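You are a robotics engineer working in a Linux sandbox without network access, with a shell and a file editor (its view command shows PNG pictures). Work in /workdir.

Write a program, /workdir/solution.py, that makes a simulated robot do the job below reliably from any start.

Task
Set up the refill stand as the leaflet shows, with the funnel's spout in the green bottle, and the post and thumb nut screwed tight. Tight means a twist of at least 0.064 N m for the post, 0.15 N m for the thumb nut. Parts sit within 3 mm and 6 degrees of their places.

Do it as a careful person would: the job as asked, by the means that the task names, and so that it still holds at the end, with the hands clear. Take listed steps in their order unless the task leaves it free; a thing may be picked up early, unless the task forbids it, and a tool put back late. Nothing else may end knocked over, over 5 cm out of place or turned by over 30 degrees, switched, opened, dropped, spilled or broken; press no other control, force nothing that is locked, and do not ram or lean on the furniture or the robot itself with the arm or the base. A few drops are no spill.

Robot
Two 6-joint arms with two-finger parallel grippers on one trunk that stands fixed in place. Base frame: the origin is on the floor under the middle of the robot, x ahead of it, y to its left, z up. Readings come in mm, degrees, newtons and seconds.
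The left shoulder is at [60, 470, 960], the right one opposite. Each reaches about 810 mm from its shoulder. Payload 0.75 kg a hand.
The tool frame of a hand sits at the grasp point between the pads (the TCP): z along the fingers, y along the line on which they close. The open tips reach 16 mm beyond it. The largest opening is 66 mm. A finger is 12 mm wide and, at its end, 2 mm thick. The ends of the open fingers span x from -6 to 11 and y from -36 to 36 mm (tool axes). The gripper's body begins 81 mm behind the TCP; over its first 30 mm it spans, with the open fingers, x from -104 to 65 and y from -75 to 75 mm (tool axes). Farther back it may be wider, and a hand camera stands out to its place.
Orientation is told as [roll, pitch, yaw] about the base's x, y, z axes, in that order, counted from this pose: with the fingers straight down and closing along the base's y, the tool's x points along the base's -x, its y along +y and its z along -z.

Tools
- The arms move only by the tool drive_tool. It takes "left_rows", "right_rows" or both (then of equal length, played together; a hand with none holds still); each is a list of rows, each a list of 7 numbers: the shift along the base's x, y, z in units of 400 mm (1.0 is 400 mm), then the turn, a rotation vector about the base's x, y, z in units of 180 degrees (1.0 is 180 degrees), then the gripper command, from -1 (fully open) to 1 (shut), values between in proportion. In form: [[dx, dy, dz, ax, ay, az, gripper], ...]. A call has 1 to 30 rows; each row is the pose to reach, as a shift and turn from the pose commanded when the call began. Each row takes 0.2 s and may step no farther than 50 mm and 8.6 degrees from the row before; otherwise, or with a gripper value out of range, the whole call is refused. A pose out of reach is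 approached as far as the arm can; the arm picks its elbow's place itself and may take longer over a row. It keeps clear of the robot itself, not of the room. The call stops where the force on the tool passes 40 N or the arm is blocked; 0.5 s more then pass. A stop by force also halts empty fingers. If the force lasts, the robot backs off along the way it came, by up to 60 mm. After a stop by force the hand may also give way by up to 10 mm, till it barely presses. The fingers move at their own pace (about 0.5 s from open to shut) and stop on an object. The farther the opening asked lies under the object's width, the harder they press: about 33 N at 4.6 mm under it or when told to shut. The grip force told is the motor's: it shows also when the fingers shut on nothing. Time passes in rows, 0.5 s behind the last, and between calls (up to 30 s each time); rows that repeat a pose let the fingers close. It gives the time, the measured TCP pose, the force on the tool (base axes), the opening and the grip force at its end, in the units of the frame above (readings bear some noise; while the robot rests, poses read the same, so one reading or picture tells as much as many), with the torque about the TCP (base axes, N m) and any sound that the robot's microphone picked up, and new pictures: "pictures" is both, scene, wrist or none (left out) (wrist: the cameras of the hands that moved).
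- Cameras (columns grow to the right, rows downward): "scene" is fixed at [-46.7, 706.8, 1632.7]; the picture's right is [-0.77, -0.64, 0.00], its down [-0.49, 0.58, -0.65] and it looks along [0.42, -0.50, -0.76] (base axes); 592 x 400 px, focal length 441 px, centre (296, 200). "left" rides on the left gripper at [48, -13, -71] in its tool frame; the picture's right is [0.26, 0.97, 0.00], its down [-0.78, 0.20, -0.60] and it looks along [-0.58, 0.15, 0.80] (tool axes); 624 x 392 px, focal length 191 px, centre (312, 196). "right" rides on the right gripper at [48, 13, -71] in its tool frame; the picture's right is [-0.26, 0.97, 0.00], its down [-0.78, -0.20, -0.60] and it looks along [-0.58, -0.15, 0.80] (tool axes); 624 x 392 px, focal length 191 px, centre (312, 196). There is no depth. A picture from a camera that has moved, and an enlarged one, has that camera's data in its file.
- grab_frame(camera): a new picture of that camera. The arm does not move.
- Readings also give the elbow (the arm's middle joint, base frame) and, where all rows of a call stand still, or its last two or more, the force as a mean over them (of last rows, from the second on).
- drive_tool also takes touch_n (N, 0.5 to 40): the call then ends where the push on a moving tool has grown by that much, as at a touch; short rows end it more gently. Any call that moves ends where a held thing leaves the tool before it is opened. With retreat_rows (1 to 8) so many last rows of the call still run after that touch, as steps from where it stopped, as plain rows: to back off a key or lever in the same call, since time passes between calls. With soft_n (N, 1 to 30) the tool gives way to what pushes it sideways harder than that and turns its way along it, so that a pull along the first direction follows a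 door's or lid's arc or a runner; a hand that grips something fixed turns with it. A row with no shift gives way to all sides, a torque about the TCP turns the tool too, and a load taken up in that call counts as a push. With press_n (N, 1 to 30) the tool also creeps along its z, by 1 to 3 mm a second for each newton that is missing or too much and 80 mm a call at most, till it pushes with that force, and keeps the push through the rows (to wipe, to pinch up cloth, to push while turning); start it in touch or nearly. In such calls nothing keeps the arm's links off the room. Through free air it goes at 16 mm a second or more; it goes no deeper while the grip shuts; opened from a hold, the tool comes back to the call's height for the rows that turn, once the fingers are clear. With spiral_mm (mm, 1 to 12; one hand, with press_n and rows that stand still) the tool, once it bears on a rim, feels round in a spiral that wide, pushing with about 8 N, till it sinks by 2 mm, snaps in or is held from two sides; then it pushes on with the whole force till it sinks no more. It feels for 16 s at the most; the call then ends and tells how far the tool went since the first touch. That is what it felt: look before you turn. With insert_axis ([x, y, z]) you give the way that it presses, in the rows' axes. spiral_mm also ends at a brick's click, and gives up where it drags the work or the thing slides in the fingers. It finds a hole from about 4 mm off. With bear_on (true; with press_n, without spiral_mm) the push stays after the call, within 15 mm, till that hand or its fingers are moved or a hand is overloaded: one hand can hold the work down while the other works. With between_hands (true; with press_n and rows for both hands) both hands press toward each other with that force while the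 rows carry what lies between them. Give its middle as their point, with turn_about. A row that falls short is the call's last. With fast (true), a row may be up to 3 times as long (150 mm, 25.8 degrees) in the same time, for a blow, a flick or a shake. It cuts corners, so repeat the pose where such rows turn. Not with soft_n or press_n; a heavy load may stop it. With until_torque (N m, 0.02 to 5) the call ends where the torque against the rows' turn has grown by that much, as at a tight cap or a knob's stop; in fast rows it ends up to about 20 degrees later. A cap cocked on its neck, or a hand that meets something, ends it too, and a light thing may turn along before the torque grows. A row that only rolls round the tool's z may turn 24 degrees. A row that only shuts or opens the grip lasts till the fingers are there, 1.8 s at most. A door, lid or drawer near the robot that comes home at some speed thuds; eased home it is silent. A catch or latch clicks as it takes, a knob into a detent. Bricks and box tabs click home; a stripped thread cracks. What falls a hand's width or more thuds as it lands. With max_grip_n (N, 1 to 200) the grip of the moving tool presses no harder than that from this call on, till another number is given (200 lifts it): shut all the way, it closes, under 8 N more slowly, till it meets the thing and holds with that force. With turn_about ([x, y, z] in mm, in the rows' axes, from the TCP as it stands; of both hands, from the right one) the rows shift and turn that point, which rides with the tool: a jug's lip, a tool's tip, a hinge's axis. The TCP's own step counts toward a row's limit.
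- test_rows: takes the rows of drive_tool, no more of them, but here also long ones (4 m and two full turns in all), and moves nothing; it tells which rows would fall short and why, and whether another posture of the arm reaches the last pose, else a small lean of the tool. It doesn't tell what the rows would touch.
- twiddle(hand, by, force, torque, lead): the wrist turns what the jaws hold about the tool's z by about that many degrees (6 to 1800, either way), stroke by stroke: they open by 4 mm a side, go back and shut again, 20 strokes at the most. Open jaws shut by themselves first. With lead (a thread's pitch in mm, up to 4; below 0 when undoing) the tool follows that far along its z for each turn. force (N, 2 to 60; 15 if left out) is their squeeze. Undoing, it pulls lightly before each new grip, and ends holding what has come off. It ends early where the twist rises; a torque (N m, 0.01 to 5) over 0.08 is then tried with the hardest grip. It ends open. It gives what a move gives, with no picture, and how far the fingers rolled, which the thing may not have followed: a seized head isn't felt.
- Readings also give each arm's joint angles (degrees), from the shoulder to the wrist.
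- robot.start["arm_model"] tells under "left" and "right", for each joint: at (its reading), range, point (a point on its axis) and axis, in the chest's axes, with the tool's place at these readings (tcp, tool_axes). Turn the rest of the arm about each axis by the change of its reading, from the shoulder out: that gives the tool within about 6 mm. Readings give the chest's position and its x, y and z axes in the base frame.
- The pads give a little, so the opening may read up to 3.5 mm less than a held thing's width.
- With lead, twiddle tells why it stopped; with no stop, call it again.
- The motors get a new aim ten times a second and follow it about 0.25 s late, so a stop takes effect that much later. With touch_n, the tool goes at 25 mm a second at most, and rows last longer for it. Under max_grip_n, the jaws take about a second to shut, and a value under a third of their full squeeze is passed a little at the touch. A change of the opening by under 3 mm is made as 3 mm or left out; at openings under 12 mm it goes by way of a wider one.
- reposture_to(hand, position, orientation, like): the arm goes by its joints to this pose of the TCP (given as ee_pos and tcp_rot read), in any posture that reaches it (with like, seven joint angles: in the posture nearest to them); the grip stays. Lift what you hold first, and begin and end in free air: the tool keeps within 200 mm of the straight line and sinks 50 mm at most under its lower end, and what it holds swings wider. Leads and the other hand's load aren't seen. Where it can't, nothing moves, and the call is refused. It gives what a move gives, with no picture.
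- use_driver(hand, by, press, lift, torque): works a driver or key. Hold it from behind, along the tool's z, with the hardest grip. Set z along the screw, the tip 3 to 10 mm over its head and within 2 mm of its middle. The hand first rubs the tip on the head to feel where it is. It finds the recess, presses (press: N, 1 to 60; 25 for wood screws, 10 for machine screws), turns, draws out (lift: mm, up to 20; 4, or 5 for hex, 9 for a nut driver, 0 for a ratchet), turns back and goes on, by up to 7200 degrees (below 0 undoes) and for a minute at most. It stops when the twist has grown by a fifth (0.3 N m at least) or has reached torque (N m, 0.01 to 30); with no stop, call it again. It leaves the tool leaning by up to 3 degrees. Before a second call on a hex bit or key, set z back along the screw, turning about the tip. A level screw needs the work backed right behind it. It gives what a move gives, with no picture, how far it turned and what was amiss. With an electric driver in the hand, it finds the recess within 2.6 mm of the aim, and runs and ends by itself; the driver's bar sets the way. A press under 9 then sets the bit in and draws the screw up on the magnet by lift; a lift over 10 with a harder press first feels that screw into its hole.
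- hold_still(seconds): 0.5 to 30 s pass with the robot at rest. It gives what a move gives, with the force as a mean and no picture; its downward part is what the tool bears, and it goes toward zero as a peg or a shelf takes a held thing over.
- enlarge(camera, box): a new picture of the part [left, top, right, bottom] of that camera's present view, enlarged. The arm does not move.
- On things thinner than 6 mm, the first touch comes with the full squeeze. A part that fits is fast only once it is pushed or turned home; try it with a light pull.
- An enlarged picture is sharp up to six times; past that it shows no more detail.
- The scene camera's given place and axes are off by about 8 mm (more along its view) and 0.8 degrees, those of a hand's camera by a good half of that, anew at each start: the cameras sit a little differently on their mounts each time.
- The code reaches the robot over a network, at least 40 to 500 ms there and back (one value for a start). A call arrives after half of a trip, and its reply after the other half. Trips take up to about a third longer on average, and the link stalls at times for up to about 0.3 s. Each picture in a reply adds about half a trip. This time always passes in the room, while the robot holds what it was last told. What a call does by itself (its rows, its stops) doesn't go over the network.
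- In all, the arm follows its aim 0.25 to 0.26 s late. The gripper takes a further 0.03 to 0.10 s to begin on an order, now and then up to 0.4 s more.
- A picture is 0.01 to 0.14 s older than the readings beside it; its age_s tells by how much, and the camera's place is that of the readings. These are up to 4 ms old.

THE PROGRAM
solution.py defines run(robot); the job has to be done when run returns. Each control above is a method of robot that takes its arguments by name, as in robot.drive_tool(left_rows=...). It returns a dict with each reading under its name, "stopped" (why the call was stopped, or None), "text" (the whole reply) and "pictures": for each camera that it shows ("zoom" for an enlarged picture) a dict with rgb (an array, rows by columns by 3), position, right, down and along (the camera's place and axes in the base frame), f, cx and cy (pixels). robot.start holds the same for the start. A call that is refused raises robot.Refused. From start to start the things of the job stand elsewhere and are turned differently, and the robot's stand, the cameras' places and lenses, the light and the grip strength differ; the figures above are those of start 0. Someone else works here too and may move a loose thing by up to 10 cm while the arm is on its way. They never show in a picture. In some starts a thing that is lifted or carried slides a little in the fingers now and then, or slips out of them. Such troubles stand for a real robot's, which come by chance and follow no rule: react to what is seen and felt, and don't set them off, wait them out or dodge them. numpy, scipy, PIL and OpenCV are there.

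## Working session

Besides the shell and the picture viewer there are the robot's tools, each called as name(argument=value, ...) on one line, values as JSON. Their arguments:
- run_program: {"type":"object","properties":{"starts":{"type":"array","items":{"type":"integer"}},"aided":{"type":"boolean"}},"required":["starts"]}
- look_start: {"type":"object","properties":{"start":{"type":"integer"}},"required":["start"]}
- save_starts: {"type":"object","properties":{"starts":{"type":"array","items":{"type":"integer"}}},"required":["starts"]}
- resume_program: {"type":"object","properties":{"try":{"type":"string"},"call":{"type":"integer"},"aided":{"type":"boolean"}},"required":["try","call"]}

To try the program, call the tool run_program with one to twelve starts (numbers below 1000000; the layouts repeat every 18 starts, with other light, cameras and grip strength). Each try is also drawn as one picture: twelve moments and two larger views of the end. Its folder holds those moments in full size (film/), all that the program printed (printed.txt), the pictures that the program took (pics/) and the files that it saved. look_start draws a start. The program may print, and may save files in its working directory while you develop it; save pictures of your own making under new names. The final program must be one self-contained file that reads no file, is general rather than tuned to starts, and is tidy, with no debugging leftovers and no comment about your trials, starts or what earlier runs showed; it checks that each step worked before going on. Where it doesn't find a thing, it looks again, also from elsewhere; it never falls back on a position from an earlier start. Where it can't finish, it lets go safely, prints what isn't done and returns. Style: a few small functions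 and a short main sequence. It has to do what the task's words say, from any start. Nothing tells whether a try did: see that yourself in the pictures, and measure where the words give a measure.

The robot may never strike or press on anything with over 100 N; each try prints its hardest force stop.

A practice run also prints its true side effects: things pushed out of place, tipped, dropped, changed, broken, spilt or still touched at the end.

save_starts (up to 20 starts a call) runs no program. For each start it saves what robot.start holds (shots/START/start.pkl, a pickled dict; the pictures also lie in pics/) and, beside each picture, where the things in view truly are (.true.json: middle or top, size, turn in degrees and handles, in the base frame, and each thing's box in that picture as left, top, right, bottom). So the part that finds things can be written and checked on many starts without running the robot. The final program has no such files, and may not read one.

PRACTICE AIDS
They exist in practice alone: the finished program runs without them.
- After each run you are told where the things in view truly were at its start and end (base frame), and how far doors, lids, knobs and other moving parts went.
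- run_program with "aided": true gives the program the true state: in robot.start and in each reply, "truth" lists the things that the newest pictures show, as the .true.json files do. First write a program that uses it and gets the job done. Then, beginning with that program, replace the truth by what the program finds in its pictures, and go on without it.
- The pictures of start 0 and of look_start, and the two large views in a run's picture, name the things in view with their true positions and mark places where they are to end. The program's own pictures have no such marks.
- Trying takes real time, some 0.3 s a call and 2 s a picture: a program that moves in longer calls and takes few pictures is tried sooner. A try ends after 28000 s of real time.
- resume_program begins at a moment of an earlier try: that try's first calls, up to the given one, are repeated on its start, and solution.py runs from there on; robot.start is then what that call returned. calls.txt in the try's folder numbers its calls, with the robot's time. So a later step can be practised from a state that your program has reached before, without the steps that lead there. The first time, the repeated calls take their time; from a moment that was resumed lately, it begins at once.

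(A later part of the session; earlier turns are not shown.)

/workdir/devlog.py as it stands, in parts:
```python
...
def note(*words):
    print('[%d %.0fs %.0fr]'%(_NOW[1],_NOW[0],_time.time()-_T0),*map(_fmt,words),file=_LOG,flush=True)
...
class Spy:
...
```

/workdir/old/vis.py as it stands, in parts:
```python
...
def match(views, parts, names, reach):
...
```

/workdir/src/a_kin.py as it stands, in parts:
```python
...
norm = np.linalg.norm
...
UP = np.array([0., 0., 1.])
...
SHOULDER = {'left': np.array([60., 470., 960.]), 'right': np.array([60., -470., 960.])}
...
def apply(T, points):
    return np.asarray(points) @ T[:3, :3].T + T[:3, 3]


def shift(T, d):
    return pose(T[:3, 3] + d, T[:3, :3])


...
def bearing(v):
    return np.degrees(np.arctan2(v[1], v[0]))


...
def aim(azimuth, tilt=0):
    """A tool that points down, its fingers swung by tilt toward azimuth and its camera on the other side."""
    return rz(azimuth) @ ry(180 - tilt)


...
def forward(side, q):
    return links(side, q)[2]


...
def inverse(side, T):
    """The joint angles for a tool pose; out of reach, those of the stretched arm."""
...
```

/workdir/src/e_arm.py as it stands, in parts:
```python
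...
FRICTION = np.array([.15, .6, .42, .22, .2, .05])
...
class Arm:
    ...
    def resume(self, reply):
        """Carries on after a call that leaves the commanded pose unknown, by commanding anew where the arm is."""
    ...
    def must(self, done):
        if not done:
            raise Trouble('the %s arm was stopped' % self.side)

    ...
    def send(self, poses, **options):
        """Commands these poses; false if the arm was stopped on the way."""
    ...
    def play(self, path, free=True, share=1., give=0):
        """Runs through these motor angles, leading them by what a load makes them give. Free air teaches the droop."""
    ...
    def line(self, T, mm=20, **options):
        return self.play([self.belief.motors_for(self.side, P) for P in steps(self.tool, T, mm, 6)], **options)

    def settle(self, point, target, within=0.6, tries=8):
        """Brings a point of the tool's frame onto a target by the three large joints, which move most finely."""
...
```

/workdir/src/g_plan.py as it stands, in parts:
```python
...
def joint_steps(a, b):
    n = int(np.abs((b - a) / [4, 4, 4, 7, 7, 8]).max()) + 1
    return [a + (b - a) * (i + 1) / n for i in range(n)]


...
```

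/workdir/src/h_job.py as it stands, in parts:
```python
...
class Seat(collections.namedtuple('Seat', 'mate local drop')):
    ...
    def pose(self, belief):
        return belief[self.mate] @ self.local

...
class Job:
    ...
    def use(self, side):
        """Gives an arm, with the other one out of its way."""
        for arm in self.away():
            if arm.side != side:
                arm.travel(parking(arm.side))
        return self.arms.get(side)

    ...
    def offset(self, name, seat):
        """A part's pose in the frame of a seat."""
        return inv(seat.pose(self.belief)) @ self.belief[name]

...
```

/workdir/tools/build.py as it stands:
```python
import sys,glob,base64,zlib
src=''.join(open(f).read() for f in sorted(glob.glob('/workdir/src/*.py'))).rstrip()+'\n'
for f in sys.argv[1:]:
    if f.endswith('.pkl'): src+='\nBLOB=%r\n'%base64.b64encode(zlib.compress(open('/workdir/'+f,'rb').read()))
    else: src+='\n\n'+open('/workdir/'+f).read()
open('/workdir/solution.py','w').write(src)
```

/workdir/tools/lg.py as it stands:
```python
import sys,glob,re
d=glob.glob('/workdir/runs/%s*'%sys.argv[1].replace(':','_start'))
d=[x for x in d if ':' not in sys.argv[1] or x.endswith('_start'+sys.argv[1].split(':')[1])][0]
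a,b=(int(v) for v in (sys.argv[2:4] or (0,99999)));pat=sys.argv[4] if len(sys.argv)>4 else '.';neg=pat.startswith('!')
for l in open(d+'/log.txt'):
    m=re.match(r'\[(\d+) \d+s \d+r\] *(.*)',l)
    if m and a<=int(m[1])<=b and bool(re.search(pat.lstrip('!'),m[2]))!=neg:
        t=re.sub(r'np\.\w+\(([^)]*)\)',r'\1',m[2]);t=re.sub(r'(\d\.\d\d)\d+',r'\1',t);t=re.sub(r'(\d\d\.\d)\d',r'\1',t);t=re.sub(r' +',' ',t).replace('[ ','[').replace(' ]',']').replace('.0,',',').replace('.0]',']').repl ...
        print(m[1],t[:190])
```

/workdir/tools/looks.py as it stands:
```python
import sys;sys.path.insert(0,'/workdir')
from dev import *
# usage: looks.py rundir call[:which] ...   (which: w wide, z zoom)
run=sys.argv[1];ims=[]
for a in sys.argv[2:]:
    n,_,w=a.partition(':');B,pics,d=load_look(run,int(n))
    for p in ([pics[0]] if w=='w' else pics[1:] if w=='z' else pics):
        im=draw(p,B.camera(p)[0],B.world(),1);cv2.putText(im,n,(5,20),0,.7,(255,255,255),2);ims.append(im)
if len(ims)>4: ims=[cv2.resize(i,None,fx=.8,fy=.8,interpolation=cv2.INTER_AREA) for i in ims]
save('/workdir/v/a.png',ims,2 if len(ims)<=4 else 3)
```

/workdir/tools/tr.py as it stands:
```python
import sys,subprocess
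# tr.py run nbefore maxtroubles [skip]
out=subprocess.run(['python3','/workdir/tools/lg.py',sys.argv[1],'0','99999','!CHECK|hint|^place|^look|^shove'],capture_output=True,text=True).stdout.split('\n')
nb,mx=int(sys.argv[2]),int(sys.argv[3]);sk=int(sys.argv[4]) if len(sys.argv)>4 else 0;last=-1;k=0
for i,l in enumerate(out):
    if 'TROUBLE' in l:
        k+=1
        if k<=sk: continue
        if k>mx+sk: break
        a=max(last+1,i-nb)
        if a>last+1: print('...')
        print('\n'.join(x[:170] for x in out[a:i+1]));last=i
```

resume_program(try="031_start57", call=355)

```text
start 57: the program ran to its end; ended at 538 s after 43 calls; force stops 0; side effects: rf bottle is still touched; picture: runs/033_start57/film.png
truly, at the start (base frame, mm): stand foot middle [296.0, -90.0, 765.0], turned 168.0 degrees; spacer sleeve middle [363.0, -364.0, 815.0], turned -84.0 degrees; ring arm middle [285.0, -246.0, 771.0], turned 82.0 degrees; bottle cup middle [247.0, 281.0, 767.0], turned -167.0 degrees; refill bottle middle [326.0, 208.0, 802.0], turned -74.0 degrees; funnel middle [362.0, 78.0, 798.0], turned -116.0 degrees; strainer middle [267.0, 83.0, 766.0], turned 137.0 degrees; funnel lid middle [241.0, 194.0, 770.0], turned 82.0 degrees; post middle [352.0, -265.0, 839.0], turned -84.0 degrees; thumb nut middle [272.0, -406.0, 763.0], turned 124.0 degrees; funnel board middle [280.0, 171.0, 781.0], turned -84.0 degrees; post board middle [292.0, -317.0, 775.0], turned -84.0 degrees; crumpled wet wipe middle [544.0, -226.0, 762.0], its own corners [[478.0, -187.0, 778.0], [510.0, -263.0, 753.0], [580.0, -280.0, 770.0], [569.0, -183.0, 753.0]], 54% lying open; fresh wet wipe middle [589.0, -341.0, 760.0], its own corners [[514.0, -323.0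, 760.0], [514.0, -360.0, 760.0], [664.0, -360.0, 760.0], [664.0, -322.0, 760.0]], 65% lying open; pack of wet wipes middle [590.0, -342.0, 759.0]; plastic basket middle [623.0, -294.0, 788.0], turned -90.0 degrees
truly, at the end (base frame, mm): stand foot middle [298.0, -96.0, 765.0], turned 164.0 degrees; spacer sleeve middle [347.0, -109.0, 825.0], turned -12.0 degrees; ring arm middle [285.0, -246.0, 771.0], turned 82.0 degrees; bottle cup middle [271.0, -88.0, 772.0], turned -80.0 degrees; refill bottle middle [271.0, -90.0, 810.0], turned -28.0 degrees; funnel middle [362.0, 78.0, 798.0], turned -116.0 degrees; strainer middle [267.0, 83.0, 766.0], turned 137.0 degrees; funnel lid middle [241.0, 194.0, 770.0], turned 82.0 degrees; post middle [346.0, -109.0, 849.0], turned 23.0 degrees; thumb nut middle [272.0, -406.0, 763.0], turned 124.0 degrees; post board middle [292.0, -317.0, 775.0], turned -84.0 degrees; funnel board middle [280.0, 171.0, 781.0], turned -84.0 degrees; crumpled wet wipe middle [544.0, -226.0, 762.0], its own corners [[478.0, -187.0, 778.0], [510.0, -263.0, 753.0], [580.0, -280.0, 770.0], [569.0, -183.0, 753.0]], 54% lying open; refill stand leaflet middle [583.0, 141.0, 883.0], turned -85.0 degrees; plastic basket middle [623.0, -294.0, 788.0], turned -90.0 degrees; fresh wet wipe middle [589.0, -341.0, 760.0], its own corners [[514.0, -323.0, 760.0], [514.0, -360.0, 760.0], [664.0, -360.0, 760.0], [664.0, -322.0, 760.0]], 65% lying open
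truly, parts that move: night lotion flip lid turns from 0 (shut) to 150 (open) degrees: -0 at the start, -0 to -0 on the way, -0 at the end
```

```bash
cd /workdir; d=$(ls -d runs/033*); grep -v "look" $d/log.txt | sed 's/  */ /g' | cut -c1-230 | tail -42
```

```text
[355 0s 314r] sits bottle [297.47 -50.71 -6.36] 0.37 -85.61
[355 0s 318r] plan bottle (np.float64(6.501656469369625), 'left') 10.00 38 None
[357 492s 323r] play 18 want [ 29.65 -39.97 57.9 -9.23 -12.09 61.65] got [ 29.36 -41.27 58.99 -9.34 -12.97 61.48] droop [ 0.47 -0.97 -0.65 0.03 0.49 0.65] F [2.9, -1.4, -0.8]
[361 496s 327r] play 4 want [-0.52 4.8 0.57 -1.05 -4.46 1.09] got [-0.48 4.92 0.37 -1.24 -4.12 1.43] droop [ 0.43 -1.09 -0.45 0.21 0.15 0.31] F [1.0, 0.8, 1.3]
[365 500s 330r] play 3 want [-0.61 2.83 0.84 -0.63 -4.06 0.34] got [-0.53 2.97 0.32 -0.65 -3.59 0.36] droop [ 0.35 -1.23 0.08 0.23 -0.32 0.29] F [0.5, -0.5, 1.1]
[366 501s 330r] play 1 want [-0.01 0.03 0.2 0. 0. 0. ] got [-0.11 -0.05 0.52 -0.13 -0.48 0.08] droop [ 0.35 -1.15 -0.25 0.23 0.15 0.29] F [1.2, -0.6, 1.2]
[369 505s 334r] play 4 want [ 0.06 -3.77 -1.66 1.24 5.3 -1.72] got [-0.07 -3.8 -1.81 1.93 5.39 -2.26] droop [ 0.44 -1.13 -0.1 -0.46 -0.01 0.83] F [-0.2, -0.5, -2.7]
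[372 507s 336r] in hand [13.94 0.88 74.27] [-0.17 -0.01 -0.99] 37.00
[372 507s 336r] place 2.26
[373 513s 341r] play 22 want [-29.73 36.34 -66.69 13.13 23.74 -83.61] got [-29.61 36.69 -67.01 12.79 24.17 -82.79] droop [ 0.32 -1.48 0.23 -0.12 -0.44 0.02] F [-2.5, 6.4, -0.3]
[377 517s 345r] play 3 want [-0.2 0.65 1.1 0.61 -1.76 -0.32] got [ 0.01 0.53 1.15 0.46 -1.77 -0.59] droop [ 0.12 -1.36 0.18 0.03 -0.43 0.29] F [0.0, 0.4, 1.1]
[381 520s 348r] play 1 want [-0.09 0.44 -0.19 0. 0. 0. ] got [-0.16 0.75 -0.43 0.16 -0.07 -0.22] droop [ 0.12 -1.67 0.76 0.03 -0.43 0.42] F [-1.0, 0.6, 0.6]
[382 521s 349r] play 1 want [-0.02 -0.13 0.17 0. 0. 0. ] got [-0.04 -0.17 0.62 -0.03 -0.36 -0.03] droop [ 0.12 -1.67 -0.03 0.03 -0.07 0.43] F [1.1, -1.9, 0.5]
[383 522s 350r] play 1 want [ 0.02 -0.17 0.01 0. 0. 0. ] got [-0.09 0.1 -0.22 0.28 0.31 -0.19] droop [ 0.12 -1.74 0.19 0.03 -0.39 0.58] F [1.6, -4.3, -1.4]
[384 523s 351r] play 1 want [-0. -0.11 -0.1 0. 0. 0. ] got [-0.02 -0.09 -0.38 -0.13 -0.02 -0.04] droop [ 0.12 -1.76 0.79 0.03 -0.39 0.44] F [0.2, 0.5, -0.8]
[385 524s 352r] play 1 want [ 0.06 -0.04 0.21 0. 0. 0. ] got [0.04 0.02 0.38 0.05 0.26 0.08] droop [ 0.12 -1.83 0.3 0.03 -0.57 0.39] F [-0.4, 1.9, -0.9]
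[386 525s 352r] play 1 want [ 0.01 0.03 -0.31 0. 0. 0. ] got [ 0.01 -0.08 -0.45 -0.16 -0.17 0.01] droop [ 0.12 -1.83 0.78 0.03 -0.57 0.39] F [-1.3, 2.7, -0.6]
[387 526s 353r] play 1 want [0.05 0.04 0.18 0. 0. 0. ] got [ 0.01 0.09 0.75 0.06 -0.49 0.07] droop [ 0.16 -1.83 -0.13 0.03 -0.07 0.34] F [1.3, -5.1, 0.4]
[388 527s 354r] play 1 want [ 0.02 -0.24 0.02 0. 0. 0. ] got [0.04 0.01 0.02 0.02 0.2 0.02] droop [ 0.16 -1.83 -0.12 0.03 -0.1 0.31] F [-1.0, 2.1, -1.3]
[388 527s 354r] lined up 1.00 [ 1.76 0.38 19.1 ] 0.52
[389 529s 355r] play 2 want [-0.04 0.89 -0.34 0.01 -0.55 -0.06] got [-0.04 0.37 -0.4 0.07 -0.69 -0.01] droop [ 0.16 -1.83 -0.12 0.03 -0.1 0.31] F [-1.8, 6.5, 0.5]
[389 529s 355r] down [-2.38 -1.16 17.95] [-1.8, 6.5, 0.5] 1
[390 530s 357r] play 3 want [-0.03 -0.09 1.73 -0.04 -0.92 -0.1 ] got [-0.06 -0.17 1.36 -0.04 -0.78 -0.07] droop [ 0.16 -1.83 -0.12 0.03 -0.1 0.31] F [2.8, -6.1, 0.4]
[390 530s 357r] down [ 0.58 0.9 12.37] [2.8, -6.1, 0.4] 0
[391 531s 358r] play 2 want [ 0.05 1.07 -0.71 -0.01 -0.04 -0. ] got [ 0.03 0.66 -0.89 0.03 -0.09 -0.06] droop [ 0.16 -1.83 -0.12 0.03 -0.1 0.31] F [-3.1, 8.6, 0.3]
[391 531s 358r] down [-2.48 -0.7 10.65] [-3.1, 8.6, 0.3] 0
[392 533s 360r] play 2 want [ 0.03 0.51 0.32 -0.03 -0.2 0.05] got [ 0.12 0.19 -0.06 -0.16 -0.07 0.17] droop [ 0.16 -1.83 -0.12 0.03 -0.1 0.31] F [-0.1, 0.5, 0.5]
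[392 533s 360r] down [-2.35 -1.21 9.04] [-0.1, 0.5, 0.5] 0
[393 534s 361r] play 2 want [-0.09 0.41 0.51 0.13 -0.35 -0.12] got [-0.11 0.11 0.34 0.34 -0.43 -0.13] droop [ 0.16 -1.83 -0.12 0.03 -0.1 0.31] F [-0.2, -0.7, 1.7]
[393 534s 361r] down [-2. -1.5 6.27] [-0.2, -0.7, 1.7] 0
[394 535s 363r] play 2 want [ 0.02 0.47 0.39 -0.21 -0.3 -0.01] got [-0.06 0.43 -0.04 -0.06 0.11 -0.17] droop [ 0.16 -1.83 -0.12 0.03 -0.1 0.31] F [-0.8, 1.7, 0.3]
[394 535s 363r] down [-0.74 -0.09 1.9 ] [-0.8, 1.7, 0.3] 0
[395 536s 364r] play 2 want [ 0.07 0.31 0.74 -0.14 -0.99 0.14] got [ 0.03 0.25 0.03 -0.09 -0.4 0.17] droop [ 0.16 -1.83 -0.12 0.03 -0.1 0.31] F [-1.2, 1.3, 2.0]
[395 536s 364r] down [-1.6 -0.39 -0.62] [-1.2, 1.3, 2.0] 0
[398 538s 366r] CAPPED
[398 538s 366r] q [-69.33 51.1 50.99 -0.26 67.33 -20.61] [69.3, 51.1, 0.0, 51.0, 0.3, 67.4, 20.6] [[ -0.55 0.83 0.09 270.95]
 [ 0.82 0.56 -0.14 -89.89]
 [ -0.17 -0.01 -0.99 839.19]
 [ 0. 0. 0. 1. ]]
```

```bash
cd /workdir; cat > e.py <<'E'
from tools.sub import sub
sub('e','''            if reply['stopped']:
                self.resume(reply)
                return False
''','''            if reply['stopped'] or 'as far as the arm can' in reply['text']:
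                self.resume(reply)
                return not (reply['stopped'] or poses)
''')
sub('h','''        home = shift(arm.tool, -axes @ at)
        while at[2] > 1.5 * (catches > 0) and catches < 4:
            goal = against + max(at[2] - 7 - 1.5 * catches, -5) * UP
            arm.must(arm.line(shift(home, axes @ goal), mm=4, free=False))
            before, at = at, self.offset(arm.held, seat)[:3, 3]
            catches = (catches + 1) * (before[2] - at[2] < 1.5)
''','''        home, lowest = shift(arm.tool, -axes @ at), at[2]
        while at[2] > 1.5 * (catches > 0) and catches < 4:
            goal = against + max(lowest - 7 - 1.5 * catches, -5) * UP
            arm.must(arm.line(shift(home, axes @ goal), mm=4, free=False))
            at = self.offset(arm.held, seat)[:3, 3]
            catches, lowest = (catches + 1) * (lowest - at[2] < 1.5), min(lowest, at[2])
''')
E
python3 e.py; for s in 63 66; do python3 tools/lg.py 031:$s 0 9999 'TROUBLE|STOPPED|STEP mount post|STEP mount sl|SOUND' | cut -c1-150; done; python3 tools/tr.py 031:63 6 3 | cut -c1-200 | head -70
```

```text
94 STEP mount post
115 STOPPED drive_tool stopped in row 29 (right hand): the held thing left the tool; the commanded pose is now the measured one
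116 TROUBLE the right arm was stopped None
162 TROUBLE the post is not found post
207 TROUBLE the post is not found post
221 STEP mount post
439 STEP mount sleeve
633 STOPPED drive_tool stopped in row 4 (right hand): the held thing left the tool; the commanded pose is now the measured one
634 TROUBLE the right arm was stopped None
91 STEP mount post
137 TROUBLE the post is not where it was post
183 TROUBLE the post is not found post
228 STEP mount post
453 STEP mount sleeve
...
93 foot err [-0.81 -1.2 -0.65] tilt 0.3/0 yaw 48.0/49.0 [386, -3, 765] @ 93
94 STEP mount post
94 sits post [-17.5 -170.4 -13.7] 0.97 -131.5
94 plan post (5.63, 'right') 0.00 12 None
114 in hand [3.4 1.4 141.8] [-0.01 -0.01 -1.] 10.8
115 STOPPED drive_tool stopped in row 29 (right hand): the held thing left the tool; the commanded pose is now the measured one
116 TROUBLE the right arm was stopped None
...
146 review post {funnelB:.75 postB:.80 foot:.76 cup:.76 strainer:.60 lid:.70 sleeve:.75 ringarm:.76 thumbnut:.74}
146 find post [0.49 0.47 0.46 0.45] 0.55
162 review post {funnelB:.76 postB:.71 foot:.74 cup:.77 bottle:.64 strainer:.74 funnel:.68 lid:.66 sleeve:.82 thumbnut:.66}
162 review post {funnelB:.76 postB:.71 foot:.74 cup:.79 bottle:.64 strainer:.74 funnel:.68 lid:.67 sleeve:.83 thumbnut:.65}
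162 find post [0.53 0.44 0.38 0.36] 0.55
162 foot err [-0.47 -0.86 -1.05] tilt 0.2/0 yaw 48.1/49.0 [386, -3, 765] @ 162
162 TROUBLE the post is not found post
...
191 review post {funnelB:.77 postB:.80 foot:.75 cup:.76 strainer:.66 lid:.71 sleeve:.76 ringarm:.76 thumbnut:.75}
191 find post [0.56 0.47 0.46 0.45] 0.55
207 review post {funnelB:.77 postB:.70 foot:.74 cup:.80 bottle:.65 strainer:.72 funnel:.70 lid:.68 sleeve:.83 ringarm:.64 thumbnut:.69}
207 review post {funnelB:.77 postB:.70 foot:.75 cup:.80 bottle:.65 strainer:.73 funnel:.70 lid:.68 sleeve:.83 ringarm:.64 thumbnut:.68}
207 find post [0.55 0.44 0.44 0.41] 0.55
207 foot err [-0.51 -1.13 -1.22] tilt 0.4/0 yaw 48.1/49.0 [386, -3, 765] @ 207
207 TROUBLE the post is not found post
```

```bash
cd /workdir; python3 tools/lg.py 031:63 116 260 '!look|down' | cut -c1-200 | head -50; echo; python3 tools/lg.py 031:66 91 260 '!down' | cut -c1-200 | head -64
```

```text
116 TROUBLE the right arm was stopped None
117 CHECKPOINT trouble 117
131 review post {funnelB:.76 postB:.81 foot:.75 cup:.76 bottle:.69 strainer:.59 funnel:.72 lid:.58 post:.19 sleeve:.81 ringarm:.84 thumbnut:.72}
131 review post {funnelB:.77 postB:.80 foot:.75 cup:.76 bottle:.69 strainer:.58 funnel:.73 lid:.61 post:.16 sleeve:.81 ringarm:.84 thumbnut:.72}
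131 hint post 0.20 0.81
131 hint post 0.34 0.89
131 hint post 0.20 0.71
131 hint post 0.20 0.76
131 find post [0.55 0.45 0.44 0.43] 0.55
146 review post {funnelB:.75 postB:.80 foot:.75 cup:.76 strainer:.60 lid:.68 sleeve:.75 ringarm:.76 thumbnut:.74}
146 review post {funnelB:.75 postB:.80 foot:.76 cup:.76 strainer:.60 lid:.70 sleeve:.75 ringarm:.76 thumbnut:.74}
146 hint post 0.33 0.94
146 hint post 0.20 0.80
146 hint post 0.20 1.00
146 find post [0.49 0.47 0.46 0.45] 0.55
162 review post {funnelB:.76 postB:.71 foot:.74 cup:.77 bottle:.64 strainer:.74 funnel:.68 lid:.66 sleeve:.82 thumbnut:.66}
162 review post {funnelB:.76 postB:.71 foot:.74 cup:.79 bottle:.64 strainer:.74 funnel:.68 lid:.67 sleeve:.83 thumbnut:.65}
162 hint post 0.30 0.66
162 hint post 0.21 0.87
162 hint post 0.21 1.00
162 find post [0.53 0.44 0.38 0.36] 0.55
162 foot err [-0.47 -0.86 -1.05] tilt 0.2/0 yaw 48.1/49.0 [386, -3, 765] @ 162
162 TROUBLE the post is not found post
163 CHECKPOINT trouble 163
176 review post {postB:.79 foot:.76 sleeve:.82 ringarm:.81 thumbnut:.73}
176 review post {postB:.80 foot:.76 sleeve:.82 ringarm:.80 thumbnut:.73}
176 hint post 0.30 0.82
176 hint post 0.21 0.63
176 hint post 0.17 0.60
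176 find post [0.62 0.58 0.48 0.44] 0.55
191 review post {funnelB:.77 postB:.81 foot:.75 cup:.76 strainer:.65 lid:.71 sleeve:.76 ringarm:.76 thumbnut:.75}
191 review post {funnelB:.77 postB:.80 foot:.75 cup:.76 strainer:.66 lid:.71 sleeve:.76 ringarm:.76 thumbnut:.75}
191 hint post 0.32 0.87
191 hint post 0.21 0.96
191 hint post 0.19 0.98
191 find post [0.56 0.47 0.46 0.45] 0.55
207 review post {funnelB:.77 postB:.70 foot:.74 cup:.80 bottle:.65 strainer:.72 funnel:.70 lid:.68 sleeve:.83 ringarm:.64 thumbnut:.69}
207 review post {funnelB:.77 postB:.70 foot:.75 cup:.80 bottle:.65 strainer:.73 funnel:.70 lid:.68 sleeve:.83 ringarm:.64 thumbnut:.68}
207 hint post 0.30 0.68
207 hint post 0.18 0.79
207 hint post 0.17 0.95
207 find post [0.55 0.44 0.44 0.41] 0.55
207 foot err [-0.51 -1.13 -1.22] tilt 0.4/0 yaw 48.1/49.0 [386, -3, 765] @ 207
207 TROUBLE the post is not found post
208 CHECKPOINT trouble 208
221 review post {postB:.79 foot:.77 sleeve:.83 ringarm:.80 thumbnut:.74}
221 review post {postB:.79 foot:.77 sleeve:.83 ringarm:.80 thumbnut:.74}
221 hint post 0.30 0.78
221 hint post 0.20 0.90
221 hint post 0.17 0.83

91 CHECKPOINT position foot 91
91 STEP mount post
91 sits post [-80.0 183.3 -14.] 0.20 80.8
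91 plan post (5.62, 'right') 0.00 12 None
96 look right {postB:.77 post:.74 sleeve:.84 ringarm:.79}
101 look right {postB:.76 post:.73 sleeve:.84 ringarm:.79}
110 look right {postB:.79 post:.68 sleeve:.84 ringarm:.79}
110 in hand [1.13 3.92 144.5] [-0.01 -0.04 -1.] 11.1
110 place 2.45
114 look right {foot:.82 post:.77 ringarm:.83}
118 look right {foot:.81 post:.75}
126 lined up 1.00 [-0.52 0.42 11.7] 2.27
131 look right {foot:.82 post:.75 sleeve:.67 ringarm:.33}
131 seen [-0.42 3.7 -3.32] 2.98
137 look right {postB:.80 foot:.81 post:.35 sleeve:.75 ringarm:.73}
137 again post 0.39
137 TROUBLE the post is not where it was post
138 CHECKPOINT trouble 138
152 review post {funnelB:.74 postB:.82 foot:.69 cup:.76 bottle:.78 strainer:.46 funnel:.79 lid:.67 post:.20 sleeve:.81 ringarm:.79 thumbnut:.77}
152 review post {funnelB:.74 postB:.82 foot:.68 cup:.76 bottle:.78 strainer:.48 funnel:.79 lid:.67 post:.18 sleeve:.81 ringarm:.79 thumbnut:.78}
152 hint post 0.19 0.79
152 hint post 0.29 0.58
152 hint post 0.19 0.71
152 hint post 0.20 0.80
152 find post [0.62 0.56 0.53 0.51] 0.55
167 review post {funnelB:.78 postB:.82 foot:.71 cup:.80 strainer:.57 funnel:.77 lid:.77 sleeve:.77 ringarm:.77 thumbnut:.77}
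167 review post {funnelB:.78 postB:.81 foot:.71 cup:.81 strainer:.57 funnel:.78 lid:.77 sleeve:.77 ringarm:.77 thumbnut:.77}
167 hint post 0.33 0.66
167 hint post 0.17 0.92
167 hint post 0.16 0.84
167 find post [0.59 0.53 0.48 0.44] 0.55
183 review post {funnelB:.80 postB:.84 foot:.72 cup:.79 bottle:.72 strainer:.73 funnel:.63 lid:.71 thumbnut:.69}
183 review post {funnelB:.80 postB:.85 foot:.72 cup:.80 bottle:.73 strainer:.73 funnel:.64 lid:.71 thumbnut:.71}
183 hint post 0 1.00
183 hint post 0.36 0.88
183 hint post 0.34 0.77
183 find post [0.45 0.36 0.35 0.33] 0.55
183 foot err [-1.39 5.41 -0.57] tilt 0.3/0 yaw 176.6/176.0 [381, -119, 765] @ 183
183 TROUBLE the post is not found post
184 CHECKPOINT trouble 184
197 review post {postB:.83 foot:.72 sleeve:.80 ringarm:.80 thumbnut:.79}
197 review post {postB:.83 foot:.73 sleeve:.80 ringarm:.80 thumbnut:.79}
197 hint post 0.32 0.89
197 hint post 0.20 1.00
197 hint post 0.23 0.97
197 find post [0.57 0.56 0.56 0.54] 0.55
212 review post {funnelB:.77 postB:.82 foot:.72 cup:.79 strainer:.56 funnel:.74 lid:.71 sleeve:.78 ringarm:.77 thumbnut:.77}
212 review post {funnelB:.77 postB:.82 foot:.72 cup:.75 strainer:.56 funnel:.75 lid:.68 sleeve:.78 ringarm:.77 thumbnut:.77}
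212 hint post 0.34 0.91
212 hint post 0.14 0.83
212 hint post 0.14 0.78
212 find post [0.56 0.52 0.49 0.47] 0.55
228 review post {funnelB:.81 postB:.82 foot:.73 cup:.79 bottle:.74 strainer:.75 funnel:.65 lid:.72 thumbnut:.70}
228 review post {funnelB:.81 postB:.82 foot:.73 cup:.80 bottle:.74 strainer:.75 funnel:.65 lid:.72 thumbnut:.70}
228 hint post 0 1.00
228 hint post 0.38 1.00
228 hint post 0.37 0.84
228 find post [0.49 0.36 0.36 0.34] 0.59
228 post err [6.25 -12.1 -13.1] tilt 90.7/95 yaw 98.5/-176.0 [442, -219, 768] @ 228
228 STEP mount post
228 sits post [-10.9 31.3 -12.8] 90.5 -102.6
228 aside [498.8 -302.7 756.2] None
228 plan post (7.95, 'left') 60.0 12 relay
228 plan post (7.19, 'right') 90.0 12 None
```

```bash
cd /workdir; export OMP_NUM_THREADS=1; python3 tools/lg.py 031:66 118 131 'down' | cut -c1-200; python3 tools/looks.py 031:66 110:z 114:z 118:z 131:z 131:w 137:w
```

```text
127 down [0.51 2.06 2.85] [1.6, 1.9, 17] 0
128 down [0.48 2.89 -5.74] [1.7, 1, 18.2] 0
```

View /workdir/v/a.png

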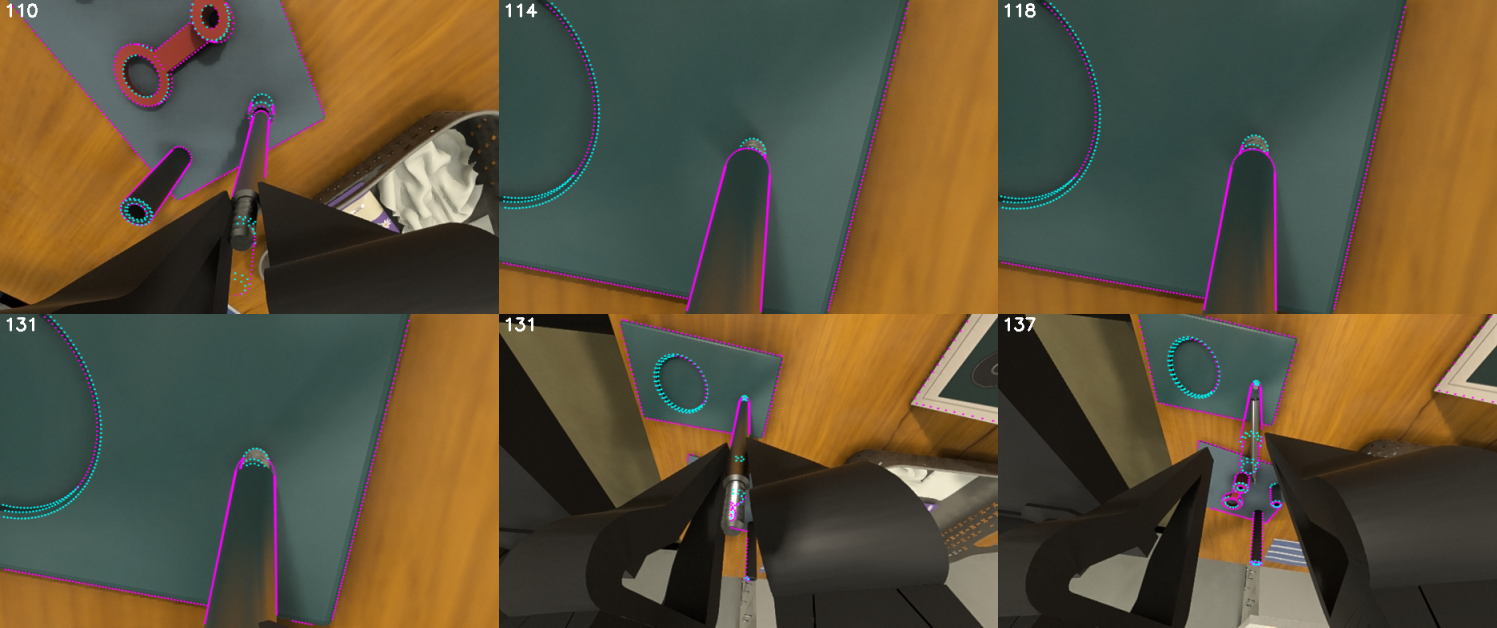

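```bash
cd /workdir; export OMP_NUM_THREADS=1; cat > t58.py <<'E'
import re,glob,numpy as np,collections
rows=[]
for d in sorted(glob.glob('runs/027_*')+glob.glob('runs/030*')+glob.glob('runs/031*')):
    name=None;seq=None
    for l in open(d+'/log.txt'):
        m=re.match(r'\[(\d+) [^\]]*\] (.*)',l)
        if not m: continue
        c,t=int(m[1]),m[2]
        if t.startswith('STEP mount'): name=t[11:].strip()
        num=lambda s:[float(x) for x in re.findall(r'-?\d+\.?\d*',s)]
        if t.startswith('lined up'): v=num(t);seq=[(v[3],None)];c0=c
        elif t.startswith('down') and seq: v=num(t);seq.append((v[2],v[5]))
        elif t.startswith('seen') and seq: v=num(t);rows.append((d[5:],c0,name,seq,v));seq=None
F=[]
for d,c,name,seq,v in rows:
    if len(seq)>60: continue
    for (z0,_),(z,f) in zip(seq,seq[1:]):
        if z>4 and z0-z>3: F.append(f)
print(len(rows),len(F),np.percentile(F,[1,10,50,90,95,98,99,100]))
for d,c,name,seq,v in rows:
    if len(seq)<60 and any(f>7.5 and z0-z>3 and (z>2 or z0-z>6) for (z0,_),(z,f) in zip(seq,seq[1:])):
        print(d,c,name,' '.join('%.0f'%z+('(%.0f)'%f if f is not None else '') for z,f in seq[-9:]),'seen',v)
E
python3 t58.py
```

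```text
401 1701 [-0.8  0.3  1.4  2.9  4.   5.6  6.9 14. ]
027_start37 686 sleeve 4(4) 4(14) 5(16) 6(16) 4(20) 4(14) 5(16) 4(19) 4(16) seen [0.84, -1.71, 3.86, 6.53]
027_start45 538 sleeve 47(3) 40(2) 34(2) 27(4) 22(0) 23(1) 22(1) 24(2) 25(4) seen [2.39, -0.76, 19.68, 1.65]
027_start52 594 thumb nut 13 10(11) 10(16) 1(10) 0(16) seen [-0.32, 0.61, 1.33, 0.47]
027_start52 975 strainer 13 3(11) 3(11) 4(10) 4(10) 4(10) seen [-0.55, 0.02, 4.15, 5.65]
027_start53 508 sleeve 170 166(8) 166(12) 166(6) 166(7) 167(8) seen [-0.74, -0.19, 166.36, 4.49]
030_start64 492 ring arm 20 13(5) 9(8) 4(5) 2(12) 2(12) 2(14) seen [-1.07, 0.42, 1.69, 0.43]
030_start71 221 post 12 6(0) 0(12) 0(15) seen [-0.18, 0.08, 0.1, 0.37]
031_start57 1016 bottle 19 16(13) 12(12) 4(12) -5(13) seen [-3.16, -0.73, -4.69, 15.73]
031_start66 126 post 12 3(17) -6(18) seen [-0.42, 3.7, -3.32, 2.98]
031_start75 476 ring arm 30(2) 27(8) 27(11) 26(14) 18(1) 12(1) 6(2) 2(8) 1(14) seen [-0.98, 1.22, 1.5, 0.64]
031_start75 525 thumb nut 14 10(12) 9(15) 8(15) 8(17) 7(15) seen [0.39, -0.07, 10.31, 15.75]
031_start81 491 ring arm 26(8) 25(10) 24(13) 24(15) 17(5) 17(6) 17(8) 17(10) 16(11) seen [-1.65, -0.34, 16.6, 3.75]
031_start81 551 thumb nut 14 10(8) 9(10) 4(6) 3(10) 3(12) 3(14) 2(13) seen [-0.74, -0.75, 3.9, 10.9]
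031_start88 571 thumb nut 14 11(9) 10(13) 10(13) 9(16) 0(6) 0(11) seen [-0.95, -0.03, 1.06, 0.76]
```

```bash
cd /workdir; cat > exp.py <<'E'
def run(robot):
    robot=Spy(robot);J=Job(robot);rng=np.random.default_rng(1);B=J.belief
    F0=FRICTION.copy()
    for side,place in (('left',(330,-40,900)),('right',(380,-110,950))):
        a=J.use(side);place=np.array(place)+[0,0,130]
        T=pose(place,aim(bearing(place-SHOULDER[side]),10));a.play(joint_steps(a.q,inverse(side,T)))
        q0=a.q.copy();leads=[]
        for s in (1,-1,1,-1,1,-1,1):
            a.send([forward(side,q0+s*1.2),forward(side,q0+s*2.4),forward(side,q0+s*2.4)]);leads.append((q0+s*2.4-a.q)*s)
        leads=np.array(leads[1:]);F=leads.mean(0);note('band',side,F,'sd',np.sqrt((leads[::2].var(0)+leads[1::2].var(0))/2))
        for k in range(27):
            mode=k%3;FRICTION[:]=np.maximum(F,0.03) if mode==2 else F0
            P=shift(T,rng.uniform(-25,25,3)*[1,1,0]);a.line(shift(P,25*UP+rng.uniform(-15,15,3)*[1,1,0]),mm=20)
            a.line(shift(P,4.5*UP+rng.normal(0,1.2,3)*[1,1,0]),mm=6);d0=a.droop.copy();n0=_NOW[1]
            miss=a.settle(70*UP,apply(P,70*UP));n=_NOW[1]-n0;wind=a.droop-d0
            if mode:
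                a.slack=np.clip(a.slack+(a.droop-d0)/FRICTION,-1,1);a.droop=d0
            home=shift(a.tool,apply(P,70*UP)-apply(a.tool,70*UP));z=(apply(a.tool,70*UP)-apply(P,70*UP))[2];out=[]
            for _ in range(2):
                a.line(shift(home,(z-7)*UP),mm=4,free=False);e=apply(a.tool,70*UP)-apply(P,70*UP);out+=[norm(e[:2]),e[2]-(z-7)];z=e[2]
            note('trial',side,mode,miss,n,*out)
        FRICTION[:]=F0
E
python3 tools/build.py devlog.py exp.py
```

```text
(no output)
```

run_program(starts=[57,66,75,81], aided=true)

```text
start 57: the program crashed; ended at 9 s after 6 calls; force stops 0; side effects: none; picture: runs/034_start57/film.png
truly, at the start (base frame, mm): stand foot middle [296.0, -90.0, 765.0], turned 168.0 degrees; spacer sleeve middle [363.0, -364.0, 815.0], turned -84.0 degrees; ring arm middle [285.0, -246.0, 771.0], turned 82.0 degrees; bottle cup middle [247.0, 281.0, 767.0], turned -167.0 degrees; refill bottle middle [326.0, 208.0, 802.0], turned -74.0 degrees; funnel middle [362.0, 78.0, 798.0], turned -116.0 degrees; strainer middle [267.0, 83.0, 766.0], turned 137.0 degrees; funnel lid middle [241.0, 194.0, 770.0], turned 82.0 degrees; post middle [352.0, -265.0, 839.0], turned -84.0 degrees; thumb nut middle [272.0, -406.0, 763.0], turned 124.0 degrees; funnel board middle [280.0, 171.0, 781.0], turned -84.0 degrees; post board middle [292.0, -317.0, 775.0], turned -84.0 degrees; crumpled wet wipe middle [544.0, -226.0, 762.0], its own corners [[478.0, -187.0, 778.0], [510.0, -263.0, 753.0], [580.0, -280.0, 770.0], [569.0, -183.0, 753.0]], 54% lying open; fresh wet wipe middle [589.0, -341.0, 760.0], its own corners [[514.0, -323.0, 760.0], [514.0, -360.0, 760.0], [664.0, -360.0, 760.0], [664.0, -322.0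, 760.0]], 65% lying open; pack of wet wipes middle [590.0, -342.0, 759.0]; plastic basket middle [623.0, -294.0, 788.0], turned -90.0 degrees
truly, at the end (base frame, mm): stand foot middle [296.0, -90.0, 765.0], turned 168.0 degrees; spacer sleeve middle [363.0, -364.0, 815.0], turned -84.0 degrees; ring arm middle [285.0, -246.0, 771.0], turned 82.0 degrees; bottle cup middle [247.0, 281.0, 767.0], turned -167.0 degrees; refill bottle middle [326.0, 208.0, 802.0], turned -74.0 degrees; funnel middle [362.0, 78.0, 798.0], turned -116.0 degrees; strainer middle [267.0, 83.0, 766.0], turned 137.0 degrees; funnel lid middle [241.0, 194.0, 770.0], turned 82.0 degrees; post middle [352.0, -265.0, 839.0], turned -84.0 degrees; thumb nut middle [272.0, -406.0, 763.0], turned 124.0 degrees; funnel board middle [280.0, 171.0, 781.0], turned -84.0 degrees; refill stand leaflet middle [583.0, 141.0, 883.0], turned -85.0 degrees; post board middle [292.0, -317.0, 775.0], turned -84.0 degrees; crumpled wet wipe middle [544.0, -226.0, 762.0], its own corners [[478.0, -187.0, 778.0], [510.0, -263.0, 753.0], [580.0, -280.0, 770.0], [569.0, -183.0, 753.0]], 54% lying open; folded wet wipe middle [658.0, -220.0, 755.0], its own corners [[625.0, -182.0, 753.0], [624.0, -182.0, 753.0], [625.0, -183.0, 754.0], [626.0, -183.0, 754.0]], 27% lying open; plastic basket middle [623.0, -294.0, 788.0], turned -90.0 degrees
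truly, parts that move: hand lotion flip lid turns from 0 (shut) to 150 (open) degrees: -0 at the start, -0 to -0 on the way, -0 at the end
Traceback (most recent call last):
  File "solution.py", line 667, in send
    reply = self.robot.drive_tool(**{self.side + '_rows': rows}, **options)
  File "solution.py", line 1978, in g
    r=f(**k);_NOW[1]+=1;_NOW[0]=r.get('time',_NOW[0])
Refused: row 1 steps farther than a row can; nothing moved

During handling of the above exception, another exception occurred:

Traceback (most recent call last):
  File "solution.py", line 2065, in run
    a.send([forward(side,q0+s*1.2),forward(side,q0+s*2.4),forward(side,q0+s*2.4)]);leads.append((q0+s*2.4-a.q)*s)
    ~~~~~~^^^^^^^^^^^^^^^^^^^^^^^^^^^^^^^^^^^^^^^^^^^^^^^^^^^^^^^^^^^^^^^^^^^^^^^^
  File "solution.py", line 669, in send
    raise Trouble('a move was refused: %s' % refusal)
<run_path>.Trouble: a move was refused: row 1 steps farther than a row can; nothing moved

start 66: the program crashed; ended at 9 s after 6 calls; force stops 0; side effects: none; picture: runs/034_start66/film.png
truly, at the start (base frame, mm): stand foot middle [434.0, -105.0, 765.0], turned -158.0 degrees; spacer sleeve middle [478.0, -406.0, 815.0], turned -102.0 degrees; ring arm middle [418.0, -336.0, 771.0], turned -102.0 degrees; bottle cup middle [352.0, 227.0, 768.0], turned -85.0 degrees; refill bottle middle [465.0, 273.0, 802.0], turned 30.0 degrees; funnel middle [510.0, 165.0, 798.0], turned -63.0 degrees; strainer middle [408.0, 70.0, 766.0], turned 128.0 degrees; funnel lid middle [421.0, 175.0, 770.0], turned -85.0 degrees; post middle [499.0, -309.0, 839.0], turned -102.0 degrees; thumb nut middle [338.0, -347.0, 763.0], turned -129.0 degrees; post board middle [426.0, -338.0, 775.0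], turned -102.0 degrees; funnel board middle [425.0, 175.0, 781.0], turned -85.0 degrees; crumpled wet wipe middle [694.0, -226.0, 762.0], its own corners [[628.0, -187.0, 778.0], [660.0, -263.0, 753.0], [730.0, -280.0, 770.0], [719.0, -183.0, 753.0]], 54% lying open
truly, at the end (base frame, mm): stand foot middle [434.0, -105.0, 765.0], turned -158.0 degrees; spacer sleeve middle [478.0, -406.0, 815.0], turned -102.0 degrees; ring arm middle [418.0, -336.0, 771.0], turned -102.0 degrees; bottle cup middle [352.0, 227.0, 768.0], turned -85.0 degrees; refill bottle middle [465.0, 273.0, 802.0], turned 30.0 degrees; funnel middle [510.0, 165.0, 798.0], turned -63.0 degrees; strainer middle [408.0, 70.0, 766.0], turned 128.0 degrees; funnel lid middle [421.0, 175.0, 770.0], turned -85.0 degrees; post middle [499.0, -309.0, 839.0], turned -102.0 degrees; thumb nut middle [338.0, -347.0, 763.0], turned -129.0 degrees; funnel board middle [425.0, 175.0, 781.0], turned -85.0 degrees; post board middle [426.0, -338.0, 775.0], turned -102.0 degrees; refill stand leaflet middle [733.0, 111.0, 883.0], turned -87.0 degrees; crumpled wet wipe middle [694.0, -226.0, 762.0], its own corners [[628.0, -187.0, 778.0], [660.0, -263.0, 753.0], [730.0, -280.0, 770.0], [719.0, -183.0, 753.0]], 54% lying open
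Traceback (most recent call last):
  File "solution.py", line 667, in send
    reply = self.robot.drive_tool(**{self.side + '_rows': rows}, **options)
  File "solution.py", line 1978, in g
    r=f(**k);_NOW[1]+=1;_NOW[0]=r.get('time',_NOW[0])
Refused: row 1 steps farther than a row can; nothing moved

During handling of the above exception, another exception occurred:

Traceback (most recent call last):
  File "solution.py", line 2065, in run
    a.send([forward(side,q0+s*1.2),forward(side,q0+s*2.4),forward(side,q0+s*2.4)]);leads.append((q0+s*2.4-a.q)*s)
    ~~~~~~^^^^^^^^^^^^^^^^^^^^^^^^^^^^^^^^^^^^^^^^^^^^^^^^^^^^^^^^^^^^^^^^^^^^^^^^
  File "solution.py", line 669, in send
    raise Trouble('a move was refused: %s' % refusal)
<run_path>.Trouble: a move was refused: row 1 steps farther than a row can; nothing moved

start 75: the program crashed; ended at 8 s after 6 calls; force stops 0; side effects: none; picture: runs/034_start75/film.png
truly, at the start (base frame, mm): stand foot middle [296.0, -90.0, 765.0], turned 168.0 degrees; spacer sleeve middle [363.0, -364.0, 815.0], turned -84.0 degrees; ring arm middle [285.0, -246.0, 771.0], turned 82.0 degrees; bottle cup middle [247.0, 281.0, 767.0], turned -167.0 degrees; refill bottle middle [326.0, 208.0, 802.0], turned -74.0 degrees; funnel middle [362.0, 78.0, 798.0], turned -116.0 degrees; strainer middle [267.0, 83.0, 766.0], turned 137.0 degrees; funnel lid middle [241.0, 194.0, 770.0], turned 82.0 degrees; post middle [352.0, -265.0, 839.0], turned -84.0 degrees; thumb nut middle [272.0, -406.0, 763.0], turned 124.0 degrees; funnel board middle [280.0, 171.0, 781.0], turned -84.0 degrees; refill stand leaflet middle [583.0, 141.0, 883.0], turned -85.0 degrees; post board middle [292.0, -317.0, 775.0], turned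 -84.0 degrees; crumpled wet wipe middle [544.0, -226.0, 762.0], its own corners [[478.0, -187.0, 778.0], [510.0, -263.0, 753.0], [580.0, -280.0, 770.0], [569.0, -183.0, 753.0]], 54% lying open; fresh wet wipe middle [589.0, -341.0, 760.0], its own corners [[514.0, -323.0, 760.0], [514.0, -360.0, 760.0], [664.0, -360.0, 760.0], [664.0, -322.0, 760.0]], 65% lying open; pack of wet wipes middle [590.0, -342.0, 759.0]
truly, at the end (base frame, mm): stand foot middle [296.0, -90.0, 765.0], turned 168.0 degrees; spacer sleeve middle [363.0, -364.0, 815.0], turned -84.0 degrees; ring arm middle [285.0, -246.0, 771.0], turned 82.0 degrees; bottle cup middle [247.0, 281.0, 767.0], turned -167.0 degrees; refill bottle middle [326.0, 208.0, 802.0], turned -74.0 degrees; funnel middle [362.0, 78.0, 798.0], turned -116.0 degrees; strainer middle [267.0, 83.0, 766.0], turned 137.0 degrees; funnel lid middle [241.0, 194.0, 770.0], turned 82.0 degrees; post middle [352.0, -265.0, 839.0], turned -84.0 degrees; thumb nut middle [272.0, -406.0, 763.0], turned 124.0 degrees; funnel board middle [280.0, 171.0, 781.0], turned -84.0 degrees; refill stand leaflet middle [583.0, 141.0, 883.0], turned -85.0 degrees; post board middle [292.0, -317.0, 775.0], turned -84.0 degrees; crumpled wet wipe middle [544.0, -226.0, 762.0], its own corners [[478.0, -187.0, 778.0], [510.0, -263.0, 753.0], [580.0, -280.0, 770.0], [569.0, -183.0, 753.0]], 54% lying open; hand lotion flip lid middle [766.0, 41.0, 880.0], turned to -0.0 degrees (shut 0.0, open 150.0); hand lotion cap middle [766.0, 41.0, 868.0], turned -90.0 degrees
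truly, parts that move: hand lotion flip lid turns from 0 (shut) to 150 (open) degrees: -0 at the start, -0 to -0 on the way, -0 at the end
Traceback (most recent call last):
  File "solution.py", line 667, in send
    reply = self.robot.drive_tool(**{self.side + '_rows': rows}, **options)
  File "solution.py", line 1978, in g
    r=f(**k);_NOW[1]+=1;_NOW[0]=r.get('time',_NOW[0])
Refused: row 1 steps farther than a row can; nothing moved

During handling of the above exception, another exception occurred:

Traceback (most recent call last):
  File "solution.py", line 2065, in run
    a.send([forward(side,q0+s*1.2),forward(side,q0+s*2.4),forward(side,q0+s*2.4)]);leads.append((q0+s*2.4-a.q)*s)
    ~~~~~~^^^^^^^^^^^^^^^^^^^^^^^^^^^^^^^^^^^^^^^^^^^^^^^^^^^^^^^^^^^^^^^^^^^^^^^^
  File "solution.py", line 669, in send
    raise Trouble('a move was refused: %s' % refusal)
<run_path>.Trouble: a move was refused: row 1 steps farther than a row can; nothing moved

start 81: the program crashed; ended at 12 s after 7 calls; force stops 0; side effects: none; picture: runs/034_start81/film.png
truly, at the start (base frame, mm): stand foot middle [442.0, 4.0, 765.0], turned 23.0 degrees; spacer sleeve middle [484.0, -263.0, 815.0], turned -80.0 degrees; ring arm middle [402.0, -301.0, 771.0], turned 129.0 degrees; bottle cup middle [319.0, 319.0, 768.0], turned 95.0 degrees; refill bottle middle [497.0, 308.0, 802.0], turned -87.0 degrees; funnel middle [442.0, 223.0, 798.0], turned -155.0 degrees; strainer middle [337.0, 132.0, 766.0], turned -90.0 degrees; funnel lid middle [315.0, 223.0, 770.0], turned -89.0 degrees; post middle [467.0, -165.0, 839.0], turned -80.0 degrees; thumb nut middle [308.0, -268.0, 762.0], turned 180.0 degrees; post board middle [411.0, -220.0, 775.0],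 turned -80.0 degrees; funnel board middle [385.0, 223.0, 781.0], turned -96.0 degrees; crumpled wet wipe middle [644.0, -176.0, 762.0], its own corners [[578.0, -137.0, 778.0], [610.0, -213.0, 753.0], [680.0, -230.0, 770.0], [669.0, -133.0, 753.0]], 54% lying open
truly, at the end (base frame, mm): stand foot middle [442.0, 4.0, 765.0], turned 23.0 degrees; spacer sleeve middle [484.0, -263.0, 815.0], turned -80.0 degrees; ring arm middle [402.0, -301.0, 771.0], turned 129.0 degrees; bottle cup middle [319.0, 319.0, 768.0], turned 95.0 degrees; refill bottle middle [497.0, 308.0, 802.0], turned -87.0 degrees; funnel middle [442.0, 223.0, 798.0], turned -155.0 degrees; strainer middle [337.0, 132.0, 766.0], turned -90.0 degrees; funnel lid middle [315.0, 223.0, 770.0], turned -89.0 degrees; post middle [467.0, -165.0, 839.0], turned -80.0 degrees; thumb nut middle [308.0, -268.0, 762.0], turned 180.0 degrees; post board middle [411.0, -220.0, 775.0], turned -80.0 degrees; funnel board middle [385.0, 223.0, 781.0], turned -96.0 degrees; crumpled wet wipe middle [644.0, -176.0, 762.0], its own corners [[578.0, -137.0, 778.0], [610.0, -213.0, 753.0], [680.0, -230.0, 770.0], [669.0, -133.0, 753.0]], 54% lying open; refill stand leaflet middle [677.0, 248.0, 883.0], turned -95.0 degrees
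Traceback (most recent call last):
  File "solution.py", line 667, in send
    reply = self.robot.drive_tool(**{self.side + '_rows': rows}, **options)
  File "solution.py", line 1978, in g
    r=f(**k);_NOW[1]+=1;_NOW[0]=r.get('time',_NOW[0])
Refused: row 1 steps farther than a row can; nothing moved

During handling of the above exception, another exception occurred:

Traceback (most recent call last):
  File "solution.py", line 2065, in run
    a.send([forward(side,q0+s*1.2),forward(side,q0+s*2.4),forward(side,q0+s*2.4)]);leads.append((q0+s*2.4-a.q)*s)
    ~~~~~~^^^^^^^^^^^^^^^^^^^^^^^^^^^^^^^^^^^^^^^^^^^^^^^^^^^^^^^^^^^^^^^^^^^^^^^^
  File "solution.py", line 669, in send
    raise Trouble('a move was refused: %s' % refusal)
<run_path>.Trouble: a move was refused: row 1 steps farther than a row can; nothing moved
```

```bash
cd /workdir; cat > t59.py <<'E'
import sys,glob,numpy as np
np.set_printoptions(precision=2,suppress=True,linewidth=170)
A=[]
for d in sorted(glob.glob('runs/%s_*'%sys.argv[1])):
    R=[]
    for l in open(d+'/log.txt'):
        if 'band' in l or 'TEXT' in l: print(d[5:],l.split('] ',1)[1].strip())
        if 'trial' in l: w=l.split();R.append([w[4]=='left']+[float(x) for x in w[5:]])
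    R=np.array(R);A.append(R)
    for m in sorted(set(R[:,1])): print('    mode',m,np.sqrt((R[R[:,1]==m,2:]**2).mean(0)))
R=np.vstack(A)
for m in sorted(set(R[:,1])): print('ALL mode',m,'rms',np.sqrt((R[R[:,1]==m,2:]**2).mean(0)),'max',np.abs(R[R[:,1]==m,2:]).max(0))
E
python3 t59.py 034
```

```text
Traceback (most recent call last):
  File "/workdir/t59.py", line 10, in <module>
    for m in sorted(set(R[:,1])): print('    mode',m,np.sqrt((R[R[:,1]==m,2:]**2).mean(0)))
                        ~^^^^^
IndexError: too many indices for array: array is 1-dimensional, but 2 were indexed
```

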